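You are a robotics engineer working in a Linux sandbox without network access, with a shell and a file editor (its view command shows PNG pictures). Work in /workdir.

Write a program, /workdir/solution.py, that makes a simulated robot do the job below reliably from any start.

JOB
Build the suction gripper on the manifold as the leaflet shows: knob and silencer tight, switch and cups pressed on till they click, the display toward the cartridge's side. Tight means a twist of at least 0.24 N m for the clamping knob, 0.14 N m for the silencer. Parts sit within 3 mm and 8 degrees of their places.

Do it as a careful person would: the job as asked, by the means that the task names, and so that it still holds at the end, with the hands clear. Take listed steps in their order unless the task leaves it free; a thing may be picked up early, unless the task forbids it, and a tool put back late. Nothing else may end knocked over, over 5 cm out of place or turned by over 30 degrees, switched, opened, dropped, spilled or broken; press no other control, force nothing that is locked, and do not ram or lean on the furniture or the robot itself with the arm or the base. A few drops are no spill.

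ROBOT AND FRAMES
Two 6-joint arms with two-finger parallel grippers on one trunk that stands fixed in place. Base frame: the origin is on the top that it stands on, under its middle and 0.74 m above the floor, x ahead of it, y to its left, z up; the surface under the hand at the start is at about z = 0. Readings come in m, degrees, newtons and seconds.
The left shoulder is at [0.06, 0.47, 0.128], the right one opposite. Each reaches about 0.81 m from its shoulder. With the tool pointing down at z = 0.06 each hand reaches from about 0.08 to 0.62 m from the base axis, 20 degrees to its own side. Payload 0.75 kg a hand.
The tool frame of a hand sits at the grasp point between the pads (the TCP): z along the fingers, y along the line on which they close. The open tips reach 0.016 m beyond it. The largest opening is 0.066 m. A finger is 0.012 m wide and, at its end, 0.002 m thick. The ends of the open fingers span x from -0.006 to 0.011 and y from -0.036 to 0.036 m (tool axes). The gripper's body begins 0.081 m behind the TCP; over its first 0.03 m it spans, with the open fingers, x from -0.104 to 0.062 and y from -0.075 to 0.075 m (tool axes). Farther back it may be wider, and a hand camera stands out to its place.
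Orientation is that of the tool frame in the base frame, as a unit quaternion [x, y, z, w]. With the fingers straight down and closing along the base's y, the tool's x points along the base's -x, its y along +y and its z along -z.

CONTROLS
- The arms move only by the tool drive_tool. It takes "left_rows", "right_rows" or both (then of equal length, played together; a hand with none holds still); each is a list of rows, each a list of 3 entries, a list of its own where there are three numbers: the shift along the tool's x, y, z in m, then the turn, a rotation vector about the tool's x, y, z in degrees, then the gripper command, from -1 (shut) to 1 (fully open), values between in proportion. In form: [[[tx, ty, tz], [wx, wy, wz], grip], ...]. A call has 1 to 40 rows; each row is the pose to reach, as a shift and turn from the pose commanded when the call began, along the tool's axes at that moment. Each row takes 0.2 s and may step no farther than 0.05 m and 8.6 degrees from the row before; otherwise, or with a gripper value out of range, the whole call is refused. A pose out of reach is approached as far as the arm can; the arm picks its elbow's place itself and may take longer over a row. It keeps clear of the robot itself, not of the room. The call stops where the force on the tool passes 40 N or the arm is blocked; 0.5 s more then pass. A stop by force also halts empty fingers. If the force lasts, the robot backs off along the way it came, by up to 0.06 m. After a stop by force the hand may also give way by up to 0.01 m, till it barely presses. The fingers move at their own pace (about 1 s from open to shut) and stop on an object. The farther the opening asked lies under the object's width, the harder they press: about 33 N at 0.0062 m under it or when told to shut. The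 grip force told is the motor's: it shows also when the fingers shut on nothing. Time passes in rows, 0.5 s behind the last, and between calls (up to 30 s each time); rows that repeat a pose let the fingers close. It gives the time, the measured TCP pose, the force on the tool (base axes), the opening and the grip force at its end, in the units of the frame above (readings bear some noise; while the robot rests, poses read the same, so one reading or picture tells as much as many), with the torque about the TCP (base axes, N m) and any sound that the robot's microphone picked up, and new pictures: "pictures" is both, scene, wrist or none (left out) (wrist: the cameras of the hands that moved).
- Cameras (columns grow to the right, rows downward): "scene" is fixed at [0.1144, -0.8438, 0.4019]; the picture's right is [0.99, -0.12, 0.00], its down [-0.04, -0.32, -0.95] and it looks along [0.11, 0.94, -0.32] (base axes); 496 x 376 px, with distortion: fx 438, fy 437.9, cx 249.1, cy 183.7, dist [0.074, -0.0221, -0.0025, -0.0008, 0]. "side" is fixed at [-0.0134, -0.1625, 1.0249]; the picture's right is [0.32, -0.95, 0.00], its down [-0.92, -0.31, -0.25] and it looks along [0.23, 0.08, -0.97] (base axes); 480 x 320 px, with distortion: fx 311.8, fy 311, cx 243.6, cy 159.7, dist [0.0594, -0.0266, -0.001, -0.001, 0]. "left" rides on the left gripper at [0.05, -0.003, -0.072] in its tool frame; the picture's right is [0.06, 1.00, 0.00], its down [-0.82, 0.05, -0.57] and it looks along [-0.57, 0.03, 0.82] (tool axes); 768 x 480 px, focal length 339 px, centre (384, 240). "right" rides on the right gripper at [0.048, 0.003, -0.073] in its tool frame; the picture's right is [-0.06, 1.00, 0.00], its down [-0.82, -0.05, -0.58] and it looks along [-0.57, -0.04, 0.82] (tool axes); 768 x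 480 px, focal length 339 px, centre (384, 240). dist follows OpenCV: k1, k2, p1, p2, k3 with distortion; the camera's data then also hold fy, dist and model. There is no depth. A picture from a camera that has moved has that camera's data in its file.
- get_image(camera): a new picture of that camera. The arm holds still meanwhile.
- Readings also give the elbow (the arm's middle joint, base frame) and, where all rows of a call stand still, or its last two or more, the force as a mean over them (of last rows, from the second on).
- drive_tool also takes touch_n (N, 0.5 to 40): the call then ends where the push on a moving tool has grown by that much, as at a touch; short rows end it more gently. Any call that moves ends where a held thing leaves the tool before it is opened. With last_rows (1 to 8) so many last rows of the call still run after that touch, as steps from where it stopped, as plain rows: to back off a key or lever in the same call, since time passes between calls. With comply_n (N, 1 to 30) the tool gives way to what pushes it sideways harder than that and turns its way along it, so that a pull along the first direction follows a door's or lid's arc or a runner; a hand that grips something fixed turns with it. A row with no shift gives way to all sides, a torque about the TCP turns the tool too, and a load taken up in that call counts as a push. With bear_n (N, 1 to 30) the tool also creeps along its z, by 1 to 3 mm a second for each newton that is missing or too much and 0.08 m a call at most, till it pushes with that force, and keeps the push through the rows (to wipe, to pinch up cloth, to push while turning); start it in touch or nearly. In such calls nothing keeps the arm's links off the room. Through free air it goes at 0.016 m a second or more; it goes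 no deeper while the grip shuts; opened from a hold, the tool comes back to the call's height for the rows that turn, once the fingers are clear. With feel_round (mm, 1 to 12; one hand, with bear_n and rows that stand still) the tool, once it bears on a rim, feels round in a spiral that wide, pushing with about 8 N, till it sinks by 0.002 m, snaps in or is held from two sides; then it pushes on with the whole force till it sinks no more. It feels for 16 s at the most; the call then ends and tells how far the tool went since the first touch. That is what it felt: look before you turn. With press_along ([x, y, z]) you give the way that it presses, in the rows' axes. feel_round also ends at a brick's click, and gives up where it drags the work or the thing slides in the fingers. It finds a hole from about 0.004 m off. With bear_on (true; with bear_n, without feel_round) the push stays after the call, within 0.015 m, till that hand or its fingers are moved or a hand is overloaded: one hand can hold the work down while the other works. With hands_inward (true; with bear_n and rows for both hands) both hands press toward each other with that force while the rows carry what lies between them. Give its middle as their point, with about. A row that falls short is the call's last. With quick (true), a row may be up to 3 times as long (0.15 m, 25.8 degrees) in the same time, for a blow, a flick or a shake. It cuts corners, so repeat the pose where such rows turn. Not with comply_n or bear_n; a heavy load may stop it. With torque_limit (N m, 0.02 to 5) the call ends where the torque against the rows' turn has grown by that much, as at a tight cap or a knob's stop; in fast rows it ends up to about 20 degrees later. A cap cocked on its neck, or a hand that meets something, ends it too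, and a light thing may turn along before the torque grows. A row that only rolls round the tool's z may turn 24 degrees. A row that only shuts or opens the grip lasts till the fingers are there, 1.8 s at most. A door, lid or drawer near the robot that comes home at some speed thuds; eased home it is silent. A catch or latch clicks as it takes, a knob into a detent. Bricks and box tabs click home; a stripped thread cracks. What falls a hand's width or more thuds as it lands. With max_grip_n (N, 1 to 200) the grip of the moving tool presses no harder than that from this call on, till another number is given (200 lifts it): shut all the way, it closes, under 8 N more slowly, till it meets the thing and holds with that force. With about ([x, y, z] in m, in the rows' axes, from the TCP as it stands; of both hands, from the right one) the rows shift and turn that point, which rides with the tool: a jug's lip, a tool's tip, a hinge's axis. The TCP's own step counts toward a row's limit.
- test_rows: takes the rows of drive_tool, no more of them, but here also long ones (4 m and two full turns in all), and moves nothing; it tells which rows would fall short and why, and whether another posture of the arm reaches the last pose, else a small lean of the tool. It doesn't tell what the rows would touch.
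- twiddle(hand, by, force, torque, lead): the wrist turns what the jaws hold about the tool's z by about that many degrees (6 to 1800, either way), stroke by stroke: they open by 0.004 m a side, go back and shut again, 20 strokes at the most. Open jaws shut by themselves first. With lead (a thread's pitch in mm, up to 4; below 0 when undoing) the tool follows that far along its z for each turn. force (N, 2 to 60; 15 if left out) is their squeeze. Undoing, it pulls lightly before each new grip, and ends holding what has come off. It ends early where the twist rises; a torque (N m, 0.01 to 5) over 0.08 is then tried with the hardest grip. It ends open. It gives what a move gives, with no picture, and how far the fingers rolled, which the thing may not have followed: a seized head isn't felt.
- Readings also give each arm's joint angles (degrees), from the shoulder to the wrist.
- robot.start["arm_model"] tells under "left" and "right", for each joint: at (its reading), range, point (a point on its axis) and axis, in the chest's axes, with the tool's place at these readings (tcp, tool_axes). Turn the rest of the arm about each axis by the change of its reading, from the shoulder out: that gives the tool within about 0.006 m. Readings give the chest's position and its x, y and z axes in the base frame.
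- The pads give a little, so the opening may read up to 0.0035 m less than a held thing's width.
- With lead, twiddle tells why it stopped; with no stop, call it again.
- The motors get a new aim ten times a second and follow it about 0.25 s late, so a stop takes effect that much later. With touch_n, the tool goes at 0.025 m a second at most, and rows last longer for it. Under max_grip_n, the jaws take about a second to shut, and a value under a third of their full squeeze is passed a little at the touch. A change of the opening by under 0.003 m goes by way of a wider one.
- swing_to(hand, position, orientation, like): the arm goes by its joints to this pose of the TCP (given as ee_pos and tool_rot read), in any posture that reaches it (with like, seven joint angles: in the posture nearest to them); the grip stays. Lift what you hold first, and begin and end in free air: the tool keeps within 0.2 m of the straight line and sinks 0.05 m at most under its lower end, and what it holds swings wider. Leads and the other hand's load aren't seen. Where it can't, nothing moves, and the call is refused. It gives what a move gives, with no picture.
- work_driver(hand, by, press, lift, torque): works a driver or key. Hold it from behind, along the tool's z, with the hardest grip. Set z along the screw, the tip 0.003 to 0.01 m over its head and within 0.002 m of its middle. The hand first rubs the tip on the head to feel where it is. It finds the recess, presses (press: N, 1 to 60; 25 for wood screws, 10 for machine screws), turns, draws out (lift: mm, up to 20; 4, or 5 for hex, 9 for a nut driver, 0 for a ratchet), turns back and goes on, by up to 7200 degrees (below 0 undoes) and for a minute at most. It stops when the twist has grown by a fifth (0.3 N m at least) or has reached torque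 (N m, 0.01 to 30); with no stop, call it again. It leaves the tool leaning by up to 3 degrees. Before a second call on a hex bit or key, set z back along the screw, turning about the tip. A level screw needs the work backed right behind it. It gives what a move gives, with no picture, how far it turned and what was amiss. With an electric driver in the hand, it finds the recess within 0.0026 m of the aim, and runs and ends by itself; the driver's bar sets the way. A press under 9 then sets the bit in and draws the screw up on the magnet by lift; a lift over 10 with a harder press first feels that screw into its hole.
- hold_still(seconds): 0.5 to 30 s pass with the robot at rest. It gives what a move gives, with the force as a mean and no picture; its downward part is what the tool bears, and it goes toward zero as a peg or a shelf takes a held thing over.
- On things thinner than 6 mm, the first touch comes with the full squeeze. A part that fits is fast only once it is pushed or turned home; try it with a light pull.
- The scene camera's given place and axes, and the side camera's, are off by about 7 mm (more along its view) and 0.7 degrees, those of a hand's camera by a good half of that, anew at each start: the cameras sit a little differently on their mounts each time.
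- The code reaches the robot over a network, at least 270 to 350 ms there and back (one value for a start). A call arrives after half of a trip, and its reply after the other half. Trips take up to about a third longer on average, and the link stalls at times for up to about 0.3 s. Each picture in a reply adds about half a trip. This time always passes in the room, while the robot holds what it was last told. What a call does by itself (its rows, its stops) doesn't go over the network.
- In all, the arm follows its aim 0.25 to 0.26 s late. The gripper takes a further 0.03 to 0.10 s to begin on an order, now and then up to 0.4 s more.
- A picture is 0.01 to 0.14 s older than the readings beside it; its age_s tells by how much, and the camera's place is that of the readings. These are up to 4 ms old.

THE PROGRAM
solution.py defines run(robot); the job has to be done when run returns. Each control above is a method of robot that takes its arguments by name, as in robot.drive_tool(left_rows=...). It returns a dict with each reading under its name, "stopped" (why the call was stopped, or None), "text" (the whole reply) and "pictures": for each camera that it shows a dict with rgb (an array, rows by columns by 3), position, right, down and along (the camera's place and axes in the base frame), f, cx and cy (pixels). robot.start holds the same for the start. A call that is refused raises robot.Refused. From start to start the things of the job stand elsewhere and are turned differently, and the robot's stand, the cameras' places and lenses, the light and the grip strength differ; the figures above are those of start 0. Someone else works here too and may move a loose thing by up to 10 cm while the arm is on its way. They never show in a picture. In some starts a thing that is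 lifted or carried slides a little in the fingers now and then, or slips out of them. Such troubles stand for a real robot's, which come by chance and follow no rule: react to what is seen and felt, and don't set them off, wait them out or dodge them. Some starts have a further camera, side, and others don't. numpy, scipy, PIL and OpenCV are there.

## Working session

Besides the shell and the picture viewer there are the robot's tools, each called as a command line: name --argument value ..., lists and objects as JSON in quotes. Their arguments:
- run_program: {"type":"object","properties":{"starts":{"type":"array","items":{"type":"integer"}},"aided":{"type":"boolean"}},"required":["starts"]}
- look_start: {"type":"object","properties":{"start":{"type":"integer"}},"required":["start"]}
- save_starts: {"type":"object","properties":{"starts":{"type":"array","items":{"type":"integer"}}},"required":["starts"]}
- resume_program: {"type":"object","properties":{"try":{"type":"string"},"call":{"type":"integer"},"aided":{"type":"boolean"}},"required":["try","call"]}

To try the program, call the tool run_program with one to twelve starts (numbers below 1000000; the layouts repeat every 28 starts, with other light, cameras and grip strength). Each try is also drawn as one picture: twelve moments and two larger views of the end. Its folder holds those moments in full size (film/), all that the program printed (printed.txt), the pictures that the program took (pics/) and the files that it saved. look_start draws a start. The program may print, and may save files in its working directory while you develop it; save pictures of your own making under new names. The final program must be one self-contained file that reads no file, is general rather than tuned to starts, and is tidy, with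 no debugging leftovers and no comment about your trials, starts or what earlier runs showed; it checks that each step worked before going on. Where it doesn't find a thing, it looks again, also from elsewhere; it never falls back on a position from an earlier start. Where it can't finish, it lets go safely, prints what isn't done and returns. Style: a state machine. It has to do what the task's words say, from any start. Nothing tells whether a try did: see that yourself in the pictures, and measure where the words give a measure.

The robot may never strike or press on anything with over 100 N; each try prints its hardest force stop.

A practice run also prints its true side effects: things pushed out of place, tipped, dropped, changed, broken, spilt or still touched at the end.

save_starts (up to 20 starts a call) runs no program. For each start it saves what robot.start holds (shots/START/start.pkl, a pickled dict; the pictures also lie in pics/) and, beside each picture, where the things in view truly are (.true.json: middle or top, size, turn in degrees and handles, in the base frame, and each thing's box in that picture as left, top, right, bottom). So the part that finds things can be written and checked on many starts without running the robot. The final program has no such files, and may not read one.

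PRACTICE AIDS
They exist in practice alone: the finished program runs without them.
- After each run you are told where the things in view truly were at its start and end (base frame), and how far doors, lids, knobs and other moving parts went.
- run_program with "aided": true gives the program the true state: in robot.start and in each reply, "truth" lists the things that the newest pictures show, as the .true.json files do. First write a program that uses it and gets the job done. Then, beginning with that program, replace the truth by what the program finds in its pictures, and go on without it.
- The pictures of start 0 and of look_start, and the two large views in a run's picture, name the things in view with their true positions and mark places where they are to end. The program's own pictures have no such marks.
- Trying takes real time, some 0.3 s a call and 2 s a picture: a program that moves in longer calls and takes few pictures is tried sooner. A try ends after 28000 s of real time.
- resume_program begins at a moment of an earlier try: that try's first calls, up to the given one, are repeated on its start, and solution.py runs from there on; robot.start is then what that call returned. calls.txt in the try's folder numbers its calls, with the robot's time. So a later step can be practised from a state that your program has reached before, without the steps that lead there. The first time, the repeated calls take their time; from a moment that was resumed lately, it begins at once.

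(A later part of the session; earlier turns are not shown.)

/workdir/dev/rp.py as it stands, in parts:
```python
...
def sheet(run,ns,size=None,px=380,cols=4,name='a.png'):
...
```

run_program --starts '[187,188,189,190,191,192,193,194,195,196,197,198]'

```text
start 187: the program ran to its end; ended at 1487 s after 791 calls; force stops 0; side effects: none; picture: runs/031_start187/film.png
truly, at the start (base frame, m): ejector cartridge middle [0.217, 0.275, 0.024], turned -53.0 degrees; cross plate middle [0.4, 0.257, 0.006], turned -74.0 degrees; spring plunger middle [0.449, -0.341, 0.025], turned -180.0 degrees; spring plunger middle [0.286, -0.03, 0.025], turned 138.0 degrees; spring plunger middle [0.412, -0.273, 0.008], turned -89.0 degrees; spring plunger middle [0.524, 0.047, 0.008], turned 34.0 degrees; clamping knob middle [0.344, -0.049, 0.014], turned 157.0 degrees; silencer middle [0.467, 0.12, 0.012], turned 104.0 degrees; vacuum switch middle [0.28, 0.42, 0.022], turned 137.0 degrees; suction cup middle [0.449, -0.013, 0.013], turned 104.0 degrees; suction cup middle [0.27, 0.058, 0.013], turned 129.0 degrees; suction cup middle [0.252, -0.194, 0.013], turned -168.0 degrees; suction cup middle [0.2, -0.257, 0.013], turned 155.0 degrees; plunger holder middle [0.355, -0.197, 0.008], turned -95.0 degrees; fittings holder middle [0.231, 0.285, 0.012], turned -89.0 degrees; leaflet middle [0.639, 0.12, 0.133], turned -89.0 degrees
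truly, at the end (base frame, m): ejector cartridge middle [0.36, 0.05, 0.039], turned -90.0 degrees; cross plate middle [0.38, 0.05, 0.064], turned -45.0 degrees; spring plunger middle [0.428, 0.002, 0.082], turned -179.0 degrees; spring plunger middle [0.428, 0.098, 0.082], turned 95.0 degrees; spring plunger middle [0.331, 0.098, 0.082], turned -100.0 degrees; spring plunger middle [0.332, 0.002, 0.082], turned 50.0 degrees; clamping knob middle [0.38, 0.05, 0.084], turned 175.0 degrees; silencer middle [0.38, -0.003, 0.083], turned -56.0 degrees; vacuum switch middle [0.38, 0.103, 0.071], turned -90.0 degrees; suction cup middle [0.428, 0.002, 0.112], turned 149.0 degrees; suction cup middle [0.428, 0.098, 0.112], turned 147.0 degrees; suction cup middle [0.331, 0.098, 0.112], turned 177.0 degrees; suction cup middle [0.332, 0.002, 0.112], turned 140.0 degrees; fittings holder middle [0.232, 0.284, 0.012], turned -88.0 degrees; plunger holder middle [0.355, -0.197, 0.008], turned -95.0 degrees
Setback: the knob is not where it was.

start 188: the program ran to its end; ended at 1512 s after 828 calls; force stops 0; side effects: none; picture: runs/031_start188/film.png
truly, at the start (base frame, m): ejector cartridge middle [0.191, 0.32, 0.01], turned 170.0 degrees; cross plate middle [0.416, 0.292, 0.006], turned 166.0 degrees; spring plunger middle [0.503, -0.131, 0.025], turned 160.0 degrees; spring plunger middle [0.446, -0.201, 0.025], turned 96.0 degrees; spring plunger middle [0.316, 0.026, 0.025], turned -93.0 degrees; spring plunger middle [0.36, -0.4, 0.025], turned 141.0 degrees; clamping knob middle [0.272, -0.239, 0.014], turned 173.0 degrees; silencer middle [0.304, -0.09, 0.033], turned 70.0 degrees; vacuum switch middle [0.409, 0.159, 0.022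], turned -164.0 degrees; suction cup middle [0.299, -0.018, 0.013], turned 3.0 degrees; suction cup middle [0.371, -0.112, 0.013], turned -104.0 degrees; suction cup middle [0.225, -0.385, 0.013], turned -24.0 degrees; suction cup middle [0.606, -0.219, 0.013], turned -77.0 degrees; fittings holder middle [0.253, 0.236, 0.012], turned -89.0 degrees; plunger holder middle [0.39, -0.24, 0.008], turned -90.0 degrees; leaflet middle [0.669, 0.047, 0.133], turned -93.0 degrees
truly, at the end (base frame, m): ejector cartridge middle [0.409, 0.0, 0.039], turned -90.0 degrees; cross plate middle [0.43, 0.0, 0.064], turned 137.0 degrees; spring plunger middle [0.38, 0.046, 0.082], turned -167.0 degrees; spring plunger middle [0.384, -0.05, 0.082], turned 98.0 degrees; spring plunger middle [0.476, 0.05, 0.082], turned -33.0 degrees; spring plunger middle [0.48, -0.046, 0.082], turned 143.0 degrees; clamping knob middle [0.43, 0.0, 0.084], turned 145.0 degrees; silencer middle [0.43, -0.053, 0.083], turned 56.0 degrees; vacuum switch middle [0.43, 0.053, 0.071], turned -90.0 degrees; suction cup middle [0.476, 0.05, 0.112], turned 52.0 degrees; suction cup middle [0.48, -0.046, 0.112], turned -147.0 degrees; suction cup middle [0.38, 0.046, 0.112], turned -111.0 degrees; suction cup middle [0.384, -0.05, 0.112], turned -60.0 degrees; plunger holder middle [0.39, -0.24, 0.008], turned -90.0 degrees; fittings holder middle [0.253, 0.236, 0.012], turned -89.0 degrees

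start 189: the program ran to its end; ended at 1437 s after 771 calls; force stops 0; side effects: none; picture: runs/031_start189/film.png
truly, at the start (base frame, m): ejector cartridge middle [0.421, 0.279, 0.01], turned 120.0 degrees; cross plate middle [0.5, 0.343, 0.006], turned 8.0 degrees; spring plunger middle [0.368, 0.189, 0.025], turned 88.0 degrees; spring plunger middle [0.278, -0.262, 0.025], turned 85.0 degrees; spring plunger middle [0.488, 0.126, 0.025], turned -42.0 degrees; spring plunger middle [0.343, 0.12, 0.025], turned -55.0 degrees; clamping knob middle [0.26, 0.202, 0.014], turned 72.0 degrees; silencer middle [0.379, -0.015, 0.033], turned -22.0 degrees; vacuum switch middle [0.204, 0.181, 0.022], turned 49.0 degrees; suction cup middle [0.52, 0.005, 0.013], turned -153.0 degrees; suction cup middle [0.271, 0.076, 0.013], turned 120.0 degrees; suction cup middle [0.144, 0.003, 0.013], turned -110.0 degrees; suction cup middle [0.146, -0.124, 0.013], turned 31.0 degrees; fittings holder middle [0.29, 0.335, 0.012], turned -90.0 degrees; plunger holder middle [0.39, -0.14, 0.008], turned -90.0 degrees
truly, at the end (base frame, m): ejector cartridge middle [0.409, 0.1, 0.039], turned -90.0 degrees; cross plate middle [0.43, 0.1, 0.064], turned -46.0 degrees; spring plunger middle [0.479, 0.148, 0.082], turned 102.0 degrees; spring plunger middle [0.382, 0.053, 0.082], turned 68.0 degrees; spring plunger middle [0.478, 0.052, 0.082], turned -42.0 degrees; spring plunger middle [0.383, 0.149, 0.082], turned -23.0 degrees; clamping knob middle [0.43, 0.1, 0.084], turned -44.0 degrees; silencer middle [0.43, 0.047, 0.083], turned -23.0 degrees; vacuum switch middle [0.43, 0.153, 0.071], turned -90.0 degrees; suction cup middle [0.382,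 0.053, 0.112], turned 177.0 degrees; suction cup middle [0.479, 0.148, 0.112], turned 149.0 degrees; suction cup middle [0.383, 0.149, 0.112], turned -66.0 degrees; suction cup middle [0.478, 0.052, 0.112], turned 75.0 degrees; fittings holder middle [0.29, 0.335, 0.012], turned -90.0 degrees; plunger holder middle [0.39, -0.14, 0.008], turned -90.0 degrees
Setback: the knob has left its thread.

start 190: the program ran to its end; ended at 1560 s after 806 calls; force stops 0; side effects: none; picture: runs/031_start190/film.png
truly, at the start (base frame, m): ejector cartridge middle [0.326, -0.014, 0.01], turned -64.0 degrees; cross plate middle [0.346, 0.455, 0.006], turned 86.0 degrees; spring plunger middle [0.318, -0.259, 0.025], turned -172.0 degrees; spring plunger middle [0.096, -0.354, 0.025], turned 49.0 degrees; spring plunger middle [0.391, 0.101, 0.025], turned -114.0 degrees; spring plunger middle [0.403, 0.003, 0.025], turned -21.0 degrees; clamping knob middle [0.397, 0.219, 0.014], turned 134.0 degrees; silencer middle [0.31, 0.293, 0.033], turned 155.0 degrees; vacuum switch middle [0.189, 0.474, 0.022], turned -152.0 degrees; suction cup middle [0.094, 0.176, 0.013], turned 150.0 degrees; suction cup middle [0.228, -0.069, 0.013], turned -138.0 degrees; suction cup middle [0.177, 0.166, 0.013], turned 24.0 degrees; suction cup middle [0.104, -0.098, 0.013], turned -37.0 degrees; leaflet middle [0.578, 0.033, 0.133], turned -80.0 degrees; fittings holder middle [0.19, 0.335, 0.012], turned -90.0 degrees; plunger holder middle [0.29, -0.14, 0.008], turned -90.0 degrees
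truly, at the end (base frame, m): ejector cartridge middle [0.31, 0.1, 0.039], turned -90.0 degrees; cross plate middle [0.33, 0.1, 0.064], turned 44.0 degrees; spring plunger middle [0.283, 0.149, 0.082], turned -112.0 degrees; spring plunger middle [0.281, 0.052, 0.082], turned 127.0 degrees; spring plunger middle [0.379, 0.148, 0.082], turned -160.0 degrees; spring plunger middle [0.378, 0.052, 0.082], turned 40.0 degrees; clamping knob middle [0.33, 0.1, 0.084], turned 135.0 degrees; silencer middle [0.33, 0.047, 0.083], turned 140.0 degrees; vacuum switch middle [0.33, 0.153, 0.071], turned -90.0 degrees; suction cup middle [0.378, 0.052, 0.112], turned -151.0 degrees; suction cup middle [0.283, 0.149, 0.112], turned -154.0 degrees; suction cup middle [0.379, 0.148, 0.112], turned 53.0 degrees; suction cup middle [0.281, 0.052, 0.112], turned 39.0 degrees; fittings holder middle [0.19, 0.335, 0.012], turned -90.0 degrees; plunger holder middle [0.288, -0.145, 0.008], turned -91.0 degrees
Setback: the switch is not where it was.
Setback: the switch is not where it was.
Setback: the switch is not where it was.
Setback: the switch is not where it was.
Setback: the switch is not where it was.

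start 191: the program ran to its end; ended at 1370 s after 693 calls; force stops 0; side effects: none; picture: runs/031_start191/film.png
truly, at the start (base frame, m): ejector cartridge middle [0.261, 0.229, 0.01], turned -20.0 degrees; cross plate middle [0.299, 0.367, 0.006], turned 92.0 degrees; spring plunger middle [0.172, -0.304, 0.025], turned 89.0 degrees; spring plunger middle [0.269, -0.058, 0.025], turned -28.0 degrees; spring plunger middle [0.116, -0.021, 0.025], turned -65.0 degrees; spring plunger middle [0.327, -0.219, 0.025], turned -165.0 degrees; clamping knob middle [0.187, 0.014, 0.014], turned 102.0 degrees; silencer middle [-0.037, 0.203, 0.033], turned -56.0 degrees; vacuum switch middle [0.158, 0.074, 0.022], turned -143.0 degrees; suction cup middle [0.154, -0.25, 0.013], turned -149.0 degrees; suction cup middle [0.077, -0.153, 0.013], turned -30.0 degrees; suction cup middle [0.384, -0.146, 0.013], turned -125.0 degrees; suction cup middle [0.165, -0.182, 0.013], turned -154.0 degrees; leaflet middle [0.544, 0.15, 0.133], turned -95.0 degrees; plunger holder middle [0.24, -0.19, 0.008], turned -90.0 degrees; fittings holder middle [0.14, 0.285, 0.012], turned -90.0 degrees
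truly, at the end (base frame, m): ejector cartridge middle [0.259, 0.05, 0.039], turned -90.0 degrees; cross plate middle [0.28, 0.05, 0.064], turned 45.0 degrees; spring plunger middle [0.232, 0.099, 0.082], turned 178.0 degrees; spring plunger middle [0.327, 0.001, 0.082], turned -58.0 degrees; spring plunger middle [0.232, 0.003, 0.082], turned -19.0 degrees; spring plunger middle [0.328, 0.098, 0.082], turned -121.0 degrees; clamping knob middle [0.28, 0.05, 0.084], turned 121.0 degrees; silencer middle [0.28, -0.003, 0.083], turned -24.0 degrees; vacuum switch middle [0.28, 0.103, 0.071], turned -90.0 degrees; suction cup middle [0.232, 0.003, 0.112], turned 180.0 degrees; suction cup middle [0.328, 0.098, 0.112], turned 29.0 degrees; suction cup middle [0.232, 0.099, 0.112], turned -95.0 degrees; suction cup middle [0.327, 0.001, 0.112], turned 176.0 degrees; fittings holder middle [0.14, 0.285, 0.012], turned -90.0 degrees; plunger holder middle [0.24, -0.19, 0.008], turned -90.0 degrees; leaflet middle [0.544, 0.15, 0.133], turned -95.0 degrees
Setback: the knob is not where it was.

start 192: the program ran to its end; ended at 1420 s after 740 calls; force stops 0; side effects: none; picture: runs/031_start192/film.png
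truly, at the start (base frame, m): ejector cartridge middle [0.267, 0.191, 0.01], turned 60.0 degrees; cross plate middle [0.423, 0.351, 0.006], turned 15.0 degrees; spring plunger middle [0.46, -0.046, 0.025], turned 57.0 degrees; spring plunger middle [0.145, -0.227, 0.025], turned -151.0 degrees; spring plunger middle [0.451, 0.189, 0.025], turned 127.0 degrees; spring plunger middle [0.246, 0.116, 0.025], turned 52.0 degrees; clamping knob middle [0.125, 0.263, 0.014], turned 76.0 degrees; silencer middle [0.141, 0.352, 0.033], turned -83.0 degrees; vacuum switch middle [0.059, 0.221, 0.022], turned 165.0 degrees; suction cup middle [0.363, 0.056, 0.013], turned -98.0 degrees; suction cup middle [0.275, 0.021, 0.013], turned 83.0 degrees; suction cup middle [0.09, 0.135, 0.013], turned -27.0 degrees; suction cup middle [0.314, -0.272, 0.013], turned 178.0 degrees; plunger holder middle [0.34, -0.09, 0.008], turned -90.0 degrees; fittings holder middle [0.24, 0.385, 0.012], turned -90.0 degrees; leaflet middle [0.639, 0.071, 0.133], turned -92.0 degrees
truly, at the end (base frame, m): ejector cartridge middle [0.36, 0.15, 0.039], turned -90.0 degrees; cross plate middle [0.38, 0.15, 0.064], turned -46.0 degrees; spring plunger middle [0.427, 0.102, 0.082], turned -19.0 degrees; spring plunger middle [0.332, 0.199, 0.082], turned -90.0 degrees; spring plunger middle [0.331, 0.103, 0.082], turned -134.0 degrees; spring plunger middle [0.428, 0.198, 0.082], turned 83.0 degrees; clamping knob middle [0.38, 0.15, 0.084], turned 93.0 degrees; silencer middle [0.38, 0.097, 0.083], turned 138.0 degrees; vacuum switch middle [0.38, 0.203, 0.071], turned -90.0 degrees; suction cup middle [0.332, 0.199, 0.112], turned 142.0 degrees; suction cup middle [0.427, 0.102, 0.112],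 turned 67.0 degrees; suction cup middle [0.428, 0.198, 0.112], turned 18.0 degrees; suction cup middle [0.331, 0.103, 0.112], turned -151.0 degrees; fittings holder middle [0.24, 0.385, 0.012], turned -90.0 degrees; plunger holder middle [0.34, -0.09, 0.008], turned -90.0 degrees
Setback: stopped in row 11 (left hand): the held thing left the tool; the commanded pose is now the measured one.
Setback: stopped in row 9 (left hand): the held thing left the tool; the commanded pose is now the measured one.
Setback: the cup is not where it was.

start 193: the program ran to its end; ended at 1399 s after 768 calls; force stops 0; side effects: none; picture: runs/031_start193/film.png
truly, at the start (base frame, m): ejector cartridge middle [0.425, 0.163, 0.01], turned 32.0 degrees; cross plate middle [0.442, 0.265, 0.006], turned -76.0 degrees; spring plunger middle [0.47, -0.199, 0.025], turned 154.0 degrees; spring plunger middle [0.274, -0.099, 0.025], turned -17.0 degrees; spring plunger middle [0.531, 0.088, 0.025], turned 151.0 degrees; spring plunger middle [0.413, -0.212, 0.025], turned 145.0 degrees; clamping knob middle [0.497, -0.066, 0.014], turned 11.0 degrees; silencer middle [0.158, 0.126, 0.033], turned 47.0 degrees; vacuum switch middle [0.152, 0.378, 0.022], turned 119.0 degrees; suction cup middle [0.207, -0.157, 0.013], turned -135.0 degrees; suction cup middle [0.212, 0.083, 0.013], turned -172.0 degrees; suction cup middle [0.24, -0.337, 0.013], turned 150.0 degrees; suction cup middle [0.524, -0.144, 0.013], turned -99.0 degrees; fittings holder middle [0.24, 0.285, 0.012], turned -90.0 degrees; plunger holder middle [0.34, -0.19, 0.008], turned -90.0 degrees; leaflet middle [0.662, 0.151, 0.133], turned -90.0 degrees
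truly, at the end (base frame, m): ejector cartridge middle [0.36, 0.05, 0.039], turned -90.0 degrees; cross plate middle [0.38, 0.05, 0.064], turned -136.0 degrees; spring plunger middle [0.427, 0.002, 0.082], turned 137.0 degrees; spring plunger middle [0.428, 0.098, 0.082], turned 12.0 degrees; spring plunger middle [0.332, 0.099, 0.082], turned 180.0 degrees; spring plunger middle [0.331, 0.003, 0.082], turned 129.0 degrees; clamping knob middle [0.38, 0.05, 0.084], turned 56.0 degrees; silencer middle [0.38, -0.003, 0.083], turned 13.0 degrees; vacuum switch middle [0.38, 0.103, 0.071], turned -90.0 degrees; suction cup middle [0.332, 0.099, 0.112], turned -106.0 degrees; suction cup middle [0.428, 0.098, 0.112], turned -145.0 degrees; suction cup middle [0.331, 0.003, 0.112], turned 134.0 degrees; suction cup middle [0.427, 0.002, 0.112], turned -87.0 degrees; fittings holder middle [0.24, 0.285, 0.012], turned -90.0 degrees; plunger holder middle [0.34, -0.19, 0.008], turned -90.0 degrees

start 194: the program ran to its end; ended at 1213 s after 662 calls; force stops 0; side effects: none; picture: runs/031_start194/film.png
truly, at the start (base frame, m): ejector cartridge middle [0.228, 0.305, 0.01], turned 106.0 degrees; cross plate middle [0.494, 0.459, 0.006], turned 95.0 degrees; spring plunger middle [0.173, 0.036, 0.025], turned -126.0 degrees; spring plunger middle [0.334, -0.263, 0.025], turned 87.0 degrees; spring plunger middle [0.46, 0.046, 0.025], turned 94.0 degrees; spring plunger middle [0.15, 0.087, 0.025], turned 136.0 degrees; clamping knob middle [0.317, 0.241, 0.014], turned -167.0 degrees; silencer middle [0.267, 0.151, 0.033], turned -164.0 degrees; vacuum switch middle [0.364, 0.471, 0.022], turned -5.0 degrees; suction cup middle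 [0.396, 0.059, 0.013], turned -76.0 degrees; suction cup middle [0.116, -0.133, 0.013], turned -178.0 degrees; suction cup middle [0.403, -0.013, 0.013], turned -176.0 degrees; suction cup middle [0.4, -0.088, 0.013], turned -174.0 degrees; plunger holder middle [0.34, -0.09, 0.008], turned -90.0 degrees; leaflet middle [0.607, 0.063, 0.133], turned -86.0 degrees; fittings holder middle [0.176, 0.398, 0.012], turned -84.0 degrees
truly, at the end (base frame, m): ejector cartridge middle [0.36, 0.15, 0.039], turned -90.0 degrees; cross plate middle [0.38, 0.15, 0.064], turned 45.0 degrees; spring plunger middle [0.428, 0.198, 0.082], turned -85.0 degrees; spring plunger middle [0.331, 0.103, 0.082], turned 101.0 degrees; spring plunger middle [0.332, 0.199, 0.082], turned -162.0 degrees; spring plunger middle [0.427, 0.102, 0.082], turned -164.0 degrees; clamping knob middle [0.38, 0.15, 0.084], turned 165.0 degrees; silencer middle [0.38, 0.097, 0.083], turned -165.0 degrees; vacuum switch middle [0.38, 0.203, 0.071], turned -90.0 degrees; suction cup middle [0.428, 0.198, 0.112], turned -32.0 degrees; suction cup middle [0.427, 0.102, 0.112], turned -118.0 degrees; suction cup middle [0.332, 0.199, 0.112], turned 152.0 degrees; suction cup middle [0.331, 0.103, 0.112], turned 169.0 degrees; fittings holder middle [0.176, 0.398, 0.012], turned -84.0 degrees; plunger holder middle [0.34, -0.09, 0.008], turned -90.0 degrees

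start 195: the program ran to its end; ended at 1416 s after 727 calls; force stops 0; side effects: none; picture: runs/031_start195/film.png
truly, at the start (base frame, m): ejector cartridge middle [0.333, 0.34, 0.01], turned -46.0 degrees; cross plate middle [0.419, 0.33, 0.006], turned -175.0 degrees; spring plunger middle [0.265, -0.195, 0.025], turned 124.0 degrees; spring plunger middle [0.466, 0.142, 0.025], turned 168.0 degrees; spring plunger middle [0.105, -0.186, 0.025], turned 14.0 degrees; spring plunger middle [0.289, -0.108, 0.025], turned 159.0 degrees; clamping knob middle [0.179, -0.038, 0.014], turned -27.0 degrees; silencer middle [0.16, 0.251, 0.033], turned -176.0 degrees; vacuum switch middle [0.327, 0.187, 0.022], turned 161.0 degrees; suction cup middle [0.426, -0.095, 0.013], turned -70.0 degrees; suction cup middle [0.068, -0.314, 0.013], turned -41.0 degrees; suction cup middle [0.207, 0.065, 0.013], turned -163.0 degrees; suction cup middle [0.286, -0.39, 0.013], turned 177.0 degrees; plunger holder middle [0.34, -0.19, 0.008], turned -90.0 degrees; fittings holder middle [0.243, 0.332, 0.012], turned -93.0 degrees; leaflet middle [0.643, 0.028, 0.133], turned -95.0 degrees
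truly, at the end (base frame, m): ejector cartridge middle [0.36, 0.05, 0.039], turned 90.0 degrees; cross plate middle [0.38, 0.05, 0.064], turned 135.0 degrees; spring plunger middle [0.332, 0.002, 0.082], turned 109.0 degrees; spring plunger middle [0.429, 0.098, 0.082], turned -146.0 degrees; spring plunger middle [0.332, 0.098, 0.082], turned 0.0 degrees; spring plunger middle [0.428, 0.002, 0.082], turned 115.0 degrees; clamping knob middle [0.38, 0.05, 0.084], turned -28.0 degrees; silencer middle [0.38, -0.003, 0.083], turned 153.0 degrees; vacuum switch middle [0.38, 0.103, 0.071], turned -90.0 degrees; suction cup middle [0.428, 0.002, 0.112], turned -56.0 degrees; suction cup middle [0.332, 0.002, 0.112], turned 34.0 degrees; suction cup middle [0.429, 0.098, 0.112], turned -133.0 degrees; suction cup middle [0.332, 0.098, 0.112], turned 71.0 degrees; fittings holder middle [0.243, 0.332, 0.012], turned -93.0 degrees; plunger holder middle [0.34, -0.19, 0.008], turned -90.0 degrees
Setback: the switch did not find its way in.
Setback: the cup is not where it was.

start 196: the program ran to its end; ended at 1330 s after 694 calls; force stops 0; side effects: none; picture: runs/031_start196/film.png
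truly, at the start (base frame, m): ejector cartridge middle [0.282, 0.19, 0.01], turned 74.0 degrees; cross plate middle [0.368, 0.269, 0.006], turned -20.0 degrees; spring plunger middle [0.187, -0.094, 0.025], turned -108.0 degrees; spring plunger middle [0.241, -0.284, 0.025], turned 174.0 degrees; spring plunger middle [0.38, -0.308, 0.025], turned -121.0 degrees; spring plunger middle [0.11, -0.068, 0.025], turned 43.0 degrees; clamping knob middle [0.192, -0.329, 0.014], turned -107.0 degrees; silencer middle [0.325, 0.131, 0.033], turned 67.0 degrees; vacuum switch middle [0.174, 0.36, 0.014], turned -7.0 degrees; suction cup middle [0.401, 0.004, 0.013], turned -135.0 degrees; suction cup middle [0.1, 0.083, 0.013], turned 19.0 degrees; suction cup middle [0.247, -0.109, 0.013], turned -89.0 degrees; suction cup middle [0.417, -0.096, 0.013], turned -95.0 degrees; plunger holder middle [0.29, -0.24, 0.008], turned -90.0 degrees; fittings holder middle [0.192, 0.24, 0.012], turned -102.0 degrees; leaflet middle [0.585, 0.034, 0.133], turned -90.0 degrees
truly, at the end (base frame, m): ejector cartridge middle [0.31, 0.0, 0.039], turned -91.0 degrees; cross plate middle [0.33, 0.0, 0.064], turned -45.0 degrees; spring plunger middle [0.378, 0.048, 0.082], turned -79.0 degrees; spring plunger middle [0.282, -0.048, 0.082], turned 153.0 degrees; spring plunger middle [0.282, 0.049, 0.082], turned -92.0 degrees; spring plunger middle [0.378, -0.048, 0.082], turned -2.0 degrees; clamping knob middle [0.33, 0.0, 0.084], turned 89.0 degrees; silencer middle [0.33, -0.053, 0.083], turned 22.0 degrees; vacuum switch middle [0.33, 0.053, 0.071], turned -91.0 degrees; suction cup middle [0.378, 0.048, 0.112], turned 150.0 degrees; suction cup middle [0.282, 0.049, 0.112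], turned 35.0 degrees; suction cup middle [0.378, -0.048, 0.112], turned -120.0 degrees; suction cup middle [0.282, -0.048, 0.112], turned -155.0 degrees; plunger holder middle [0.29, -0.24, 0.008], turned -90.0 degrees; fittings holder middle [0.192, 0.24, 0.012], turned -102.0 degrees

start 197: the program ran to its end; ended at 1562 s after 822 calls; force stops 0; side effects: none; picture: runs/031_start197/film.png
truly, at the start (base frame, m): ejector cartridge middle [0.121, 0.206, 0.01], turned 25.0 degrees; cross plate middle [0.4, 0.314, 0.006], turned 94.0 degrees; spring plunger middle [0.255, -0.039, 0.025], turned -171.0 degrees; spring plunger middle [0.467, 0.181, 0.025], turned 133.0 degrees; spring plunger middle [0.455, 0.009, 0.025], turned 122.0 degrees; spring plunger middle [0.412, -0.037, 0.025], turned -85.0 degrees; clamping knob middle [0.161, -0.13, 0.014], turned -98.0 degrees; silencer middle [0.483, 0.057, 0.033], turned 71.0 degrees; vacuum switch middle [0.303, 0.071, 0.012], turned 21.0 degrees; suction cup middle [0.193, -0.301, 0.013], turned 148.0 degrees; suction cup middle [0.392, 0.14, 0.013], turned 148.0 degrees; suction cup middle [0.138, 0.074, 0.013], turned 74.0 degrees; suction cup middle [0.462, -0.128, 0.013], turned -5.0 degrees; plunger holder middle [0.34, -0.19, 0.008], turned -90.0 degrees; fittings holder middle [0.24, 0.285, 0.012], turned -90.0 degrees; leaflet middle [0.616, 0.05, 0.133], turned -89.0 degrees
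truly, at the end (base frame, m): ejector cartridge middle [0.36, 0.05, 0.039], turned -90.0 degrees; cross plate middle [0.38, 0.05, 0.064], turned 44.0 degrees; spring plunger middle [0.427, 0.002, 0.082], turned 143.0 degrees; spring plunger middle [0.332, 0.099, 0.082], turned 115.0 degrees; spring plunger middle [0.428, 0.098, 0.082], turned -179.0 degrees; spring plunger middle [0.331, 0.003, 0.082], turned -146.0 degrees; clamping knob middle [0.38, 0.05, 0.084], turned -81.0 degrees; silencer middle [0.38, -0.003, 0.083], turned 71.0 degrees; vacuum switch middle [0.38, 0.103, 0.071], turned -90.0 degrees; suction cup middle [0.331, 0.003, 0.112], turned 178.0 degrees; suction cup middle [0.428, 0.098, 0.112], turned -167.0 degrees; suction cup middle [0.332, 0.099, 0.112], turned 89.0 degrees; suction cup middle [0.427, 0.002, 0.112], turned -5.0 degrees; fittings holder middle [0.24, 0.285, 0.012], turned -90.0 degrees; plunger holder middle [0.34, -0.19, 0.008], turned -90.0 degrees
Setback: the knob is not where it was.

start 198: the program ran to its end; ended at 1328 s after 719 calls; force stops 0; side effects: none; picture: runs/031_start198/film.png
truly, at the start (base frame, m): ejector cartridge middle [0.246, 0.332, 0.017], turned 81.0 degrees; cross plate middle [0.46, 0.344, 0.006], turned 78.0 degrees; spring plunger middle [0.251, 0.086, 0.025], turned 67.0 degrees; spring plunger middle [0.144, 0.202, 0.025], turned -128.0 degrees; spring plunger middle [0.107, -0.303, 0.025], turned -46.0 degrees; spring plunger middle [0.424, -0.119, 0.025], turned -152.0 degrees; clamping knob middle [0.089, 0.101, 0.014], turned -176.0 degrees; silencer middle [0.282, 0.485, 0.033], turned -41.0 degrees; vacuum switch middle [0.114, 0.026, 0.022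], turned -95.0 degrees; suction cup middle [0.422, 0.21, 0.013], turned -17.0 degrees; suction cup middle [0.245, -0.286, 0.013], turned -131.0 degrees; suction cup middle [0.193, 0.044, 0.013], turned 49.0 degrees; suction cup middle [0.221, -0.161, 0.013], turned -59.0 degrees; fittings holder middle [0.177, 0.325, 0.012], turned -77.0 degrees; plunger holder middle [0.29, -0.14, 0.008], turned -90.0 degrees
truly, at the end (base frame, m): ejector cartridge middle [0.31, 0.1, 0.039], turned -90.0 degrees; cross plate middle [0.33, 0.1, 0.064], turned 45.0 degrees; spring plunger middle [0.377, 0.051, 0.082], turned 155.0 degrees; spring plunger middle [0.378, 0.148, 0.082], turned -98.0 degrees; spring plunger middle [0.281, 0.052, 0.082], turned 163.0 degrees; spring plunger middle [0.282, 0.148, 0.082], turned -122.0 degrees; clamping knob middle [0.33, 0.1, 0.084], turned 64.0 degrees; silencer middle [0.33, 0.047, 0.083], turned -102.0 degrees; vacuum switch middle [0.33, 0.153, 0.071], turned -90.0 degrees; suction cup middle [0.282, 0.148, 0.112], turned 27.0 degrees; suction cup middle [0.281, 0.052, 0.112], turned -132.0 degrees; suction cup middle [0.378, 0.148, 0.112], turned 78.0 degrees; suction cup middle [0.377, 0.051, 0.112], turned -75.0 degrees; fittings holder middle [0.177, 0.325, 0.012], turned -77.0 degrees; plunger holder middle [0.29, -0.14, 0.008], turned -90.0 degrees
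```

```bash
cd /workdir; for s in 190 189; do ls runs/031_start$s/pics | grep png | sort -n | sed 's/.png//; s/_left/L/; s/_right/R/' | tail -n +38 | tr '\n' ' '; echo; echo; done; cat > dev/sheet.py <<'E'
import sys,glob,cv2,numpy as np
d=sys.argv[1]; a,b=int(sys.argv[2]),int(sys.argv[3]); n=int(sys.argv[4]) if len(sys.argv)>4 else 6
num=lambda f:int(f.split('/')[-1].split('_')[0])
T=[]
for f in sorted(glob.glob(f'/workdir/runs/{d}/pics/*.png'),key=num):
    if a<=num(f)<=b:
        im=cv2.resize(cv2.imread(f),(1920//n,1200//n),interpolation=cv2.INTER_AREA); cv2.putText(im,f.split('/')[-1][:-4],(5,15),0,.5,(0,0,255),2); T.append(im)
while len(T)%n: T.append(T[0]*0)
cv2.imwrite('/workdir/v/sheet.png',np.vstack([np.hstack(T[i:i+n]) for i in range(0,len(T),n)])); print(len(T))
E
```

```text
109L 111L 113L 119L 122L 125L 133L 137L 145L 149L 153L 155L 166L 169L 172L 192L 196L 200L 202L 209L 213L 218L 230L 234L 237L 239L 243L 246L 248L 307L 311L 314L 316L 320L 323L 325L 389L 393L 396L 401L 404L 408L 414L 417L 421L 425L 430L 433L 435L 441L 445L 449L 452L 457L 460L 462L 469L 472L 476L 479L 484L 487L 490L 496L 499L 503L 506L 512L 515L 517L 523L 526L 530L 533L 539L 542L 544L 547L 550L 559L 564L 568L 570L 573L 576L 578L 595L 599L 602L 605L 608L 611L 613L 625L 629L 632L 634L 647L 650L 652L 670L 675R 678R 680R 684R 687R 692R 714R 718R 721R 723R 726R 730R 733R 743R 749L 752L 754L 757L 760L 763L 773L 777L 780L 782L 785L 788L 790L 804L 808L 811L 813L 817L 820L 822L 831L 835L 838L 840L 845L 848L 850L 861L 864L 866L 868L 

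109L 111L 114L 120L 124L 126L 129L 133L 142L 147L 150L 153L 155L 158L 168L 173L 176L 178L 181L 185L 195L 199L 202L 205L 208L 212L 216L 233L 237L 240L 242L 248L 251L 253L 273L 277L 281L 283L 286L 289L 292L 319L 321L 323L 326L 330L 333L 335L 341L 346L 355L 359L 363L 365L 368L 371L 373L 443L 447L 450L 453L 458L 461L 464L 532L 536L 539L 543L 546L 548L 551L 555L 557L 570L 574L 577L 579L 583L 586L 588L 599L 604L 607L 609L 612L 615L 617L 629L 633L 636L 639L 645L 648L 650L 665L 670R 673R 675R 679R 682R 684R 695R 700L 703L 705L 708L 711L 714L 730L 734L 737L 739L 742L 745L 747L 763L 767L 770L 772L 775L 778L 781L 796L 802R 805R 807R 810R 813R 815R 825R 827R 829R 831R 
```

```bash
cd /workdir && python3 dev/sheet.py 031_start190 389 570 7 && cp v/sheet.png v/s190.png && python3 dev/sheet.py 031_start189 286 373 5 && cp v/sheet.png v/s189.png
```

```text
49
20
```

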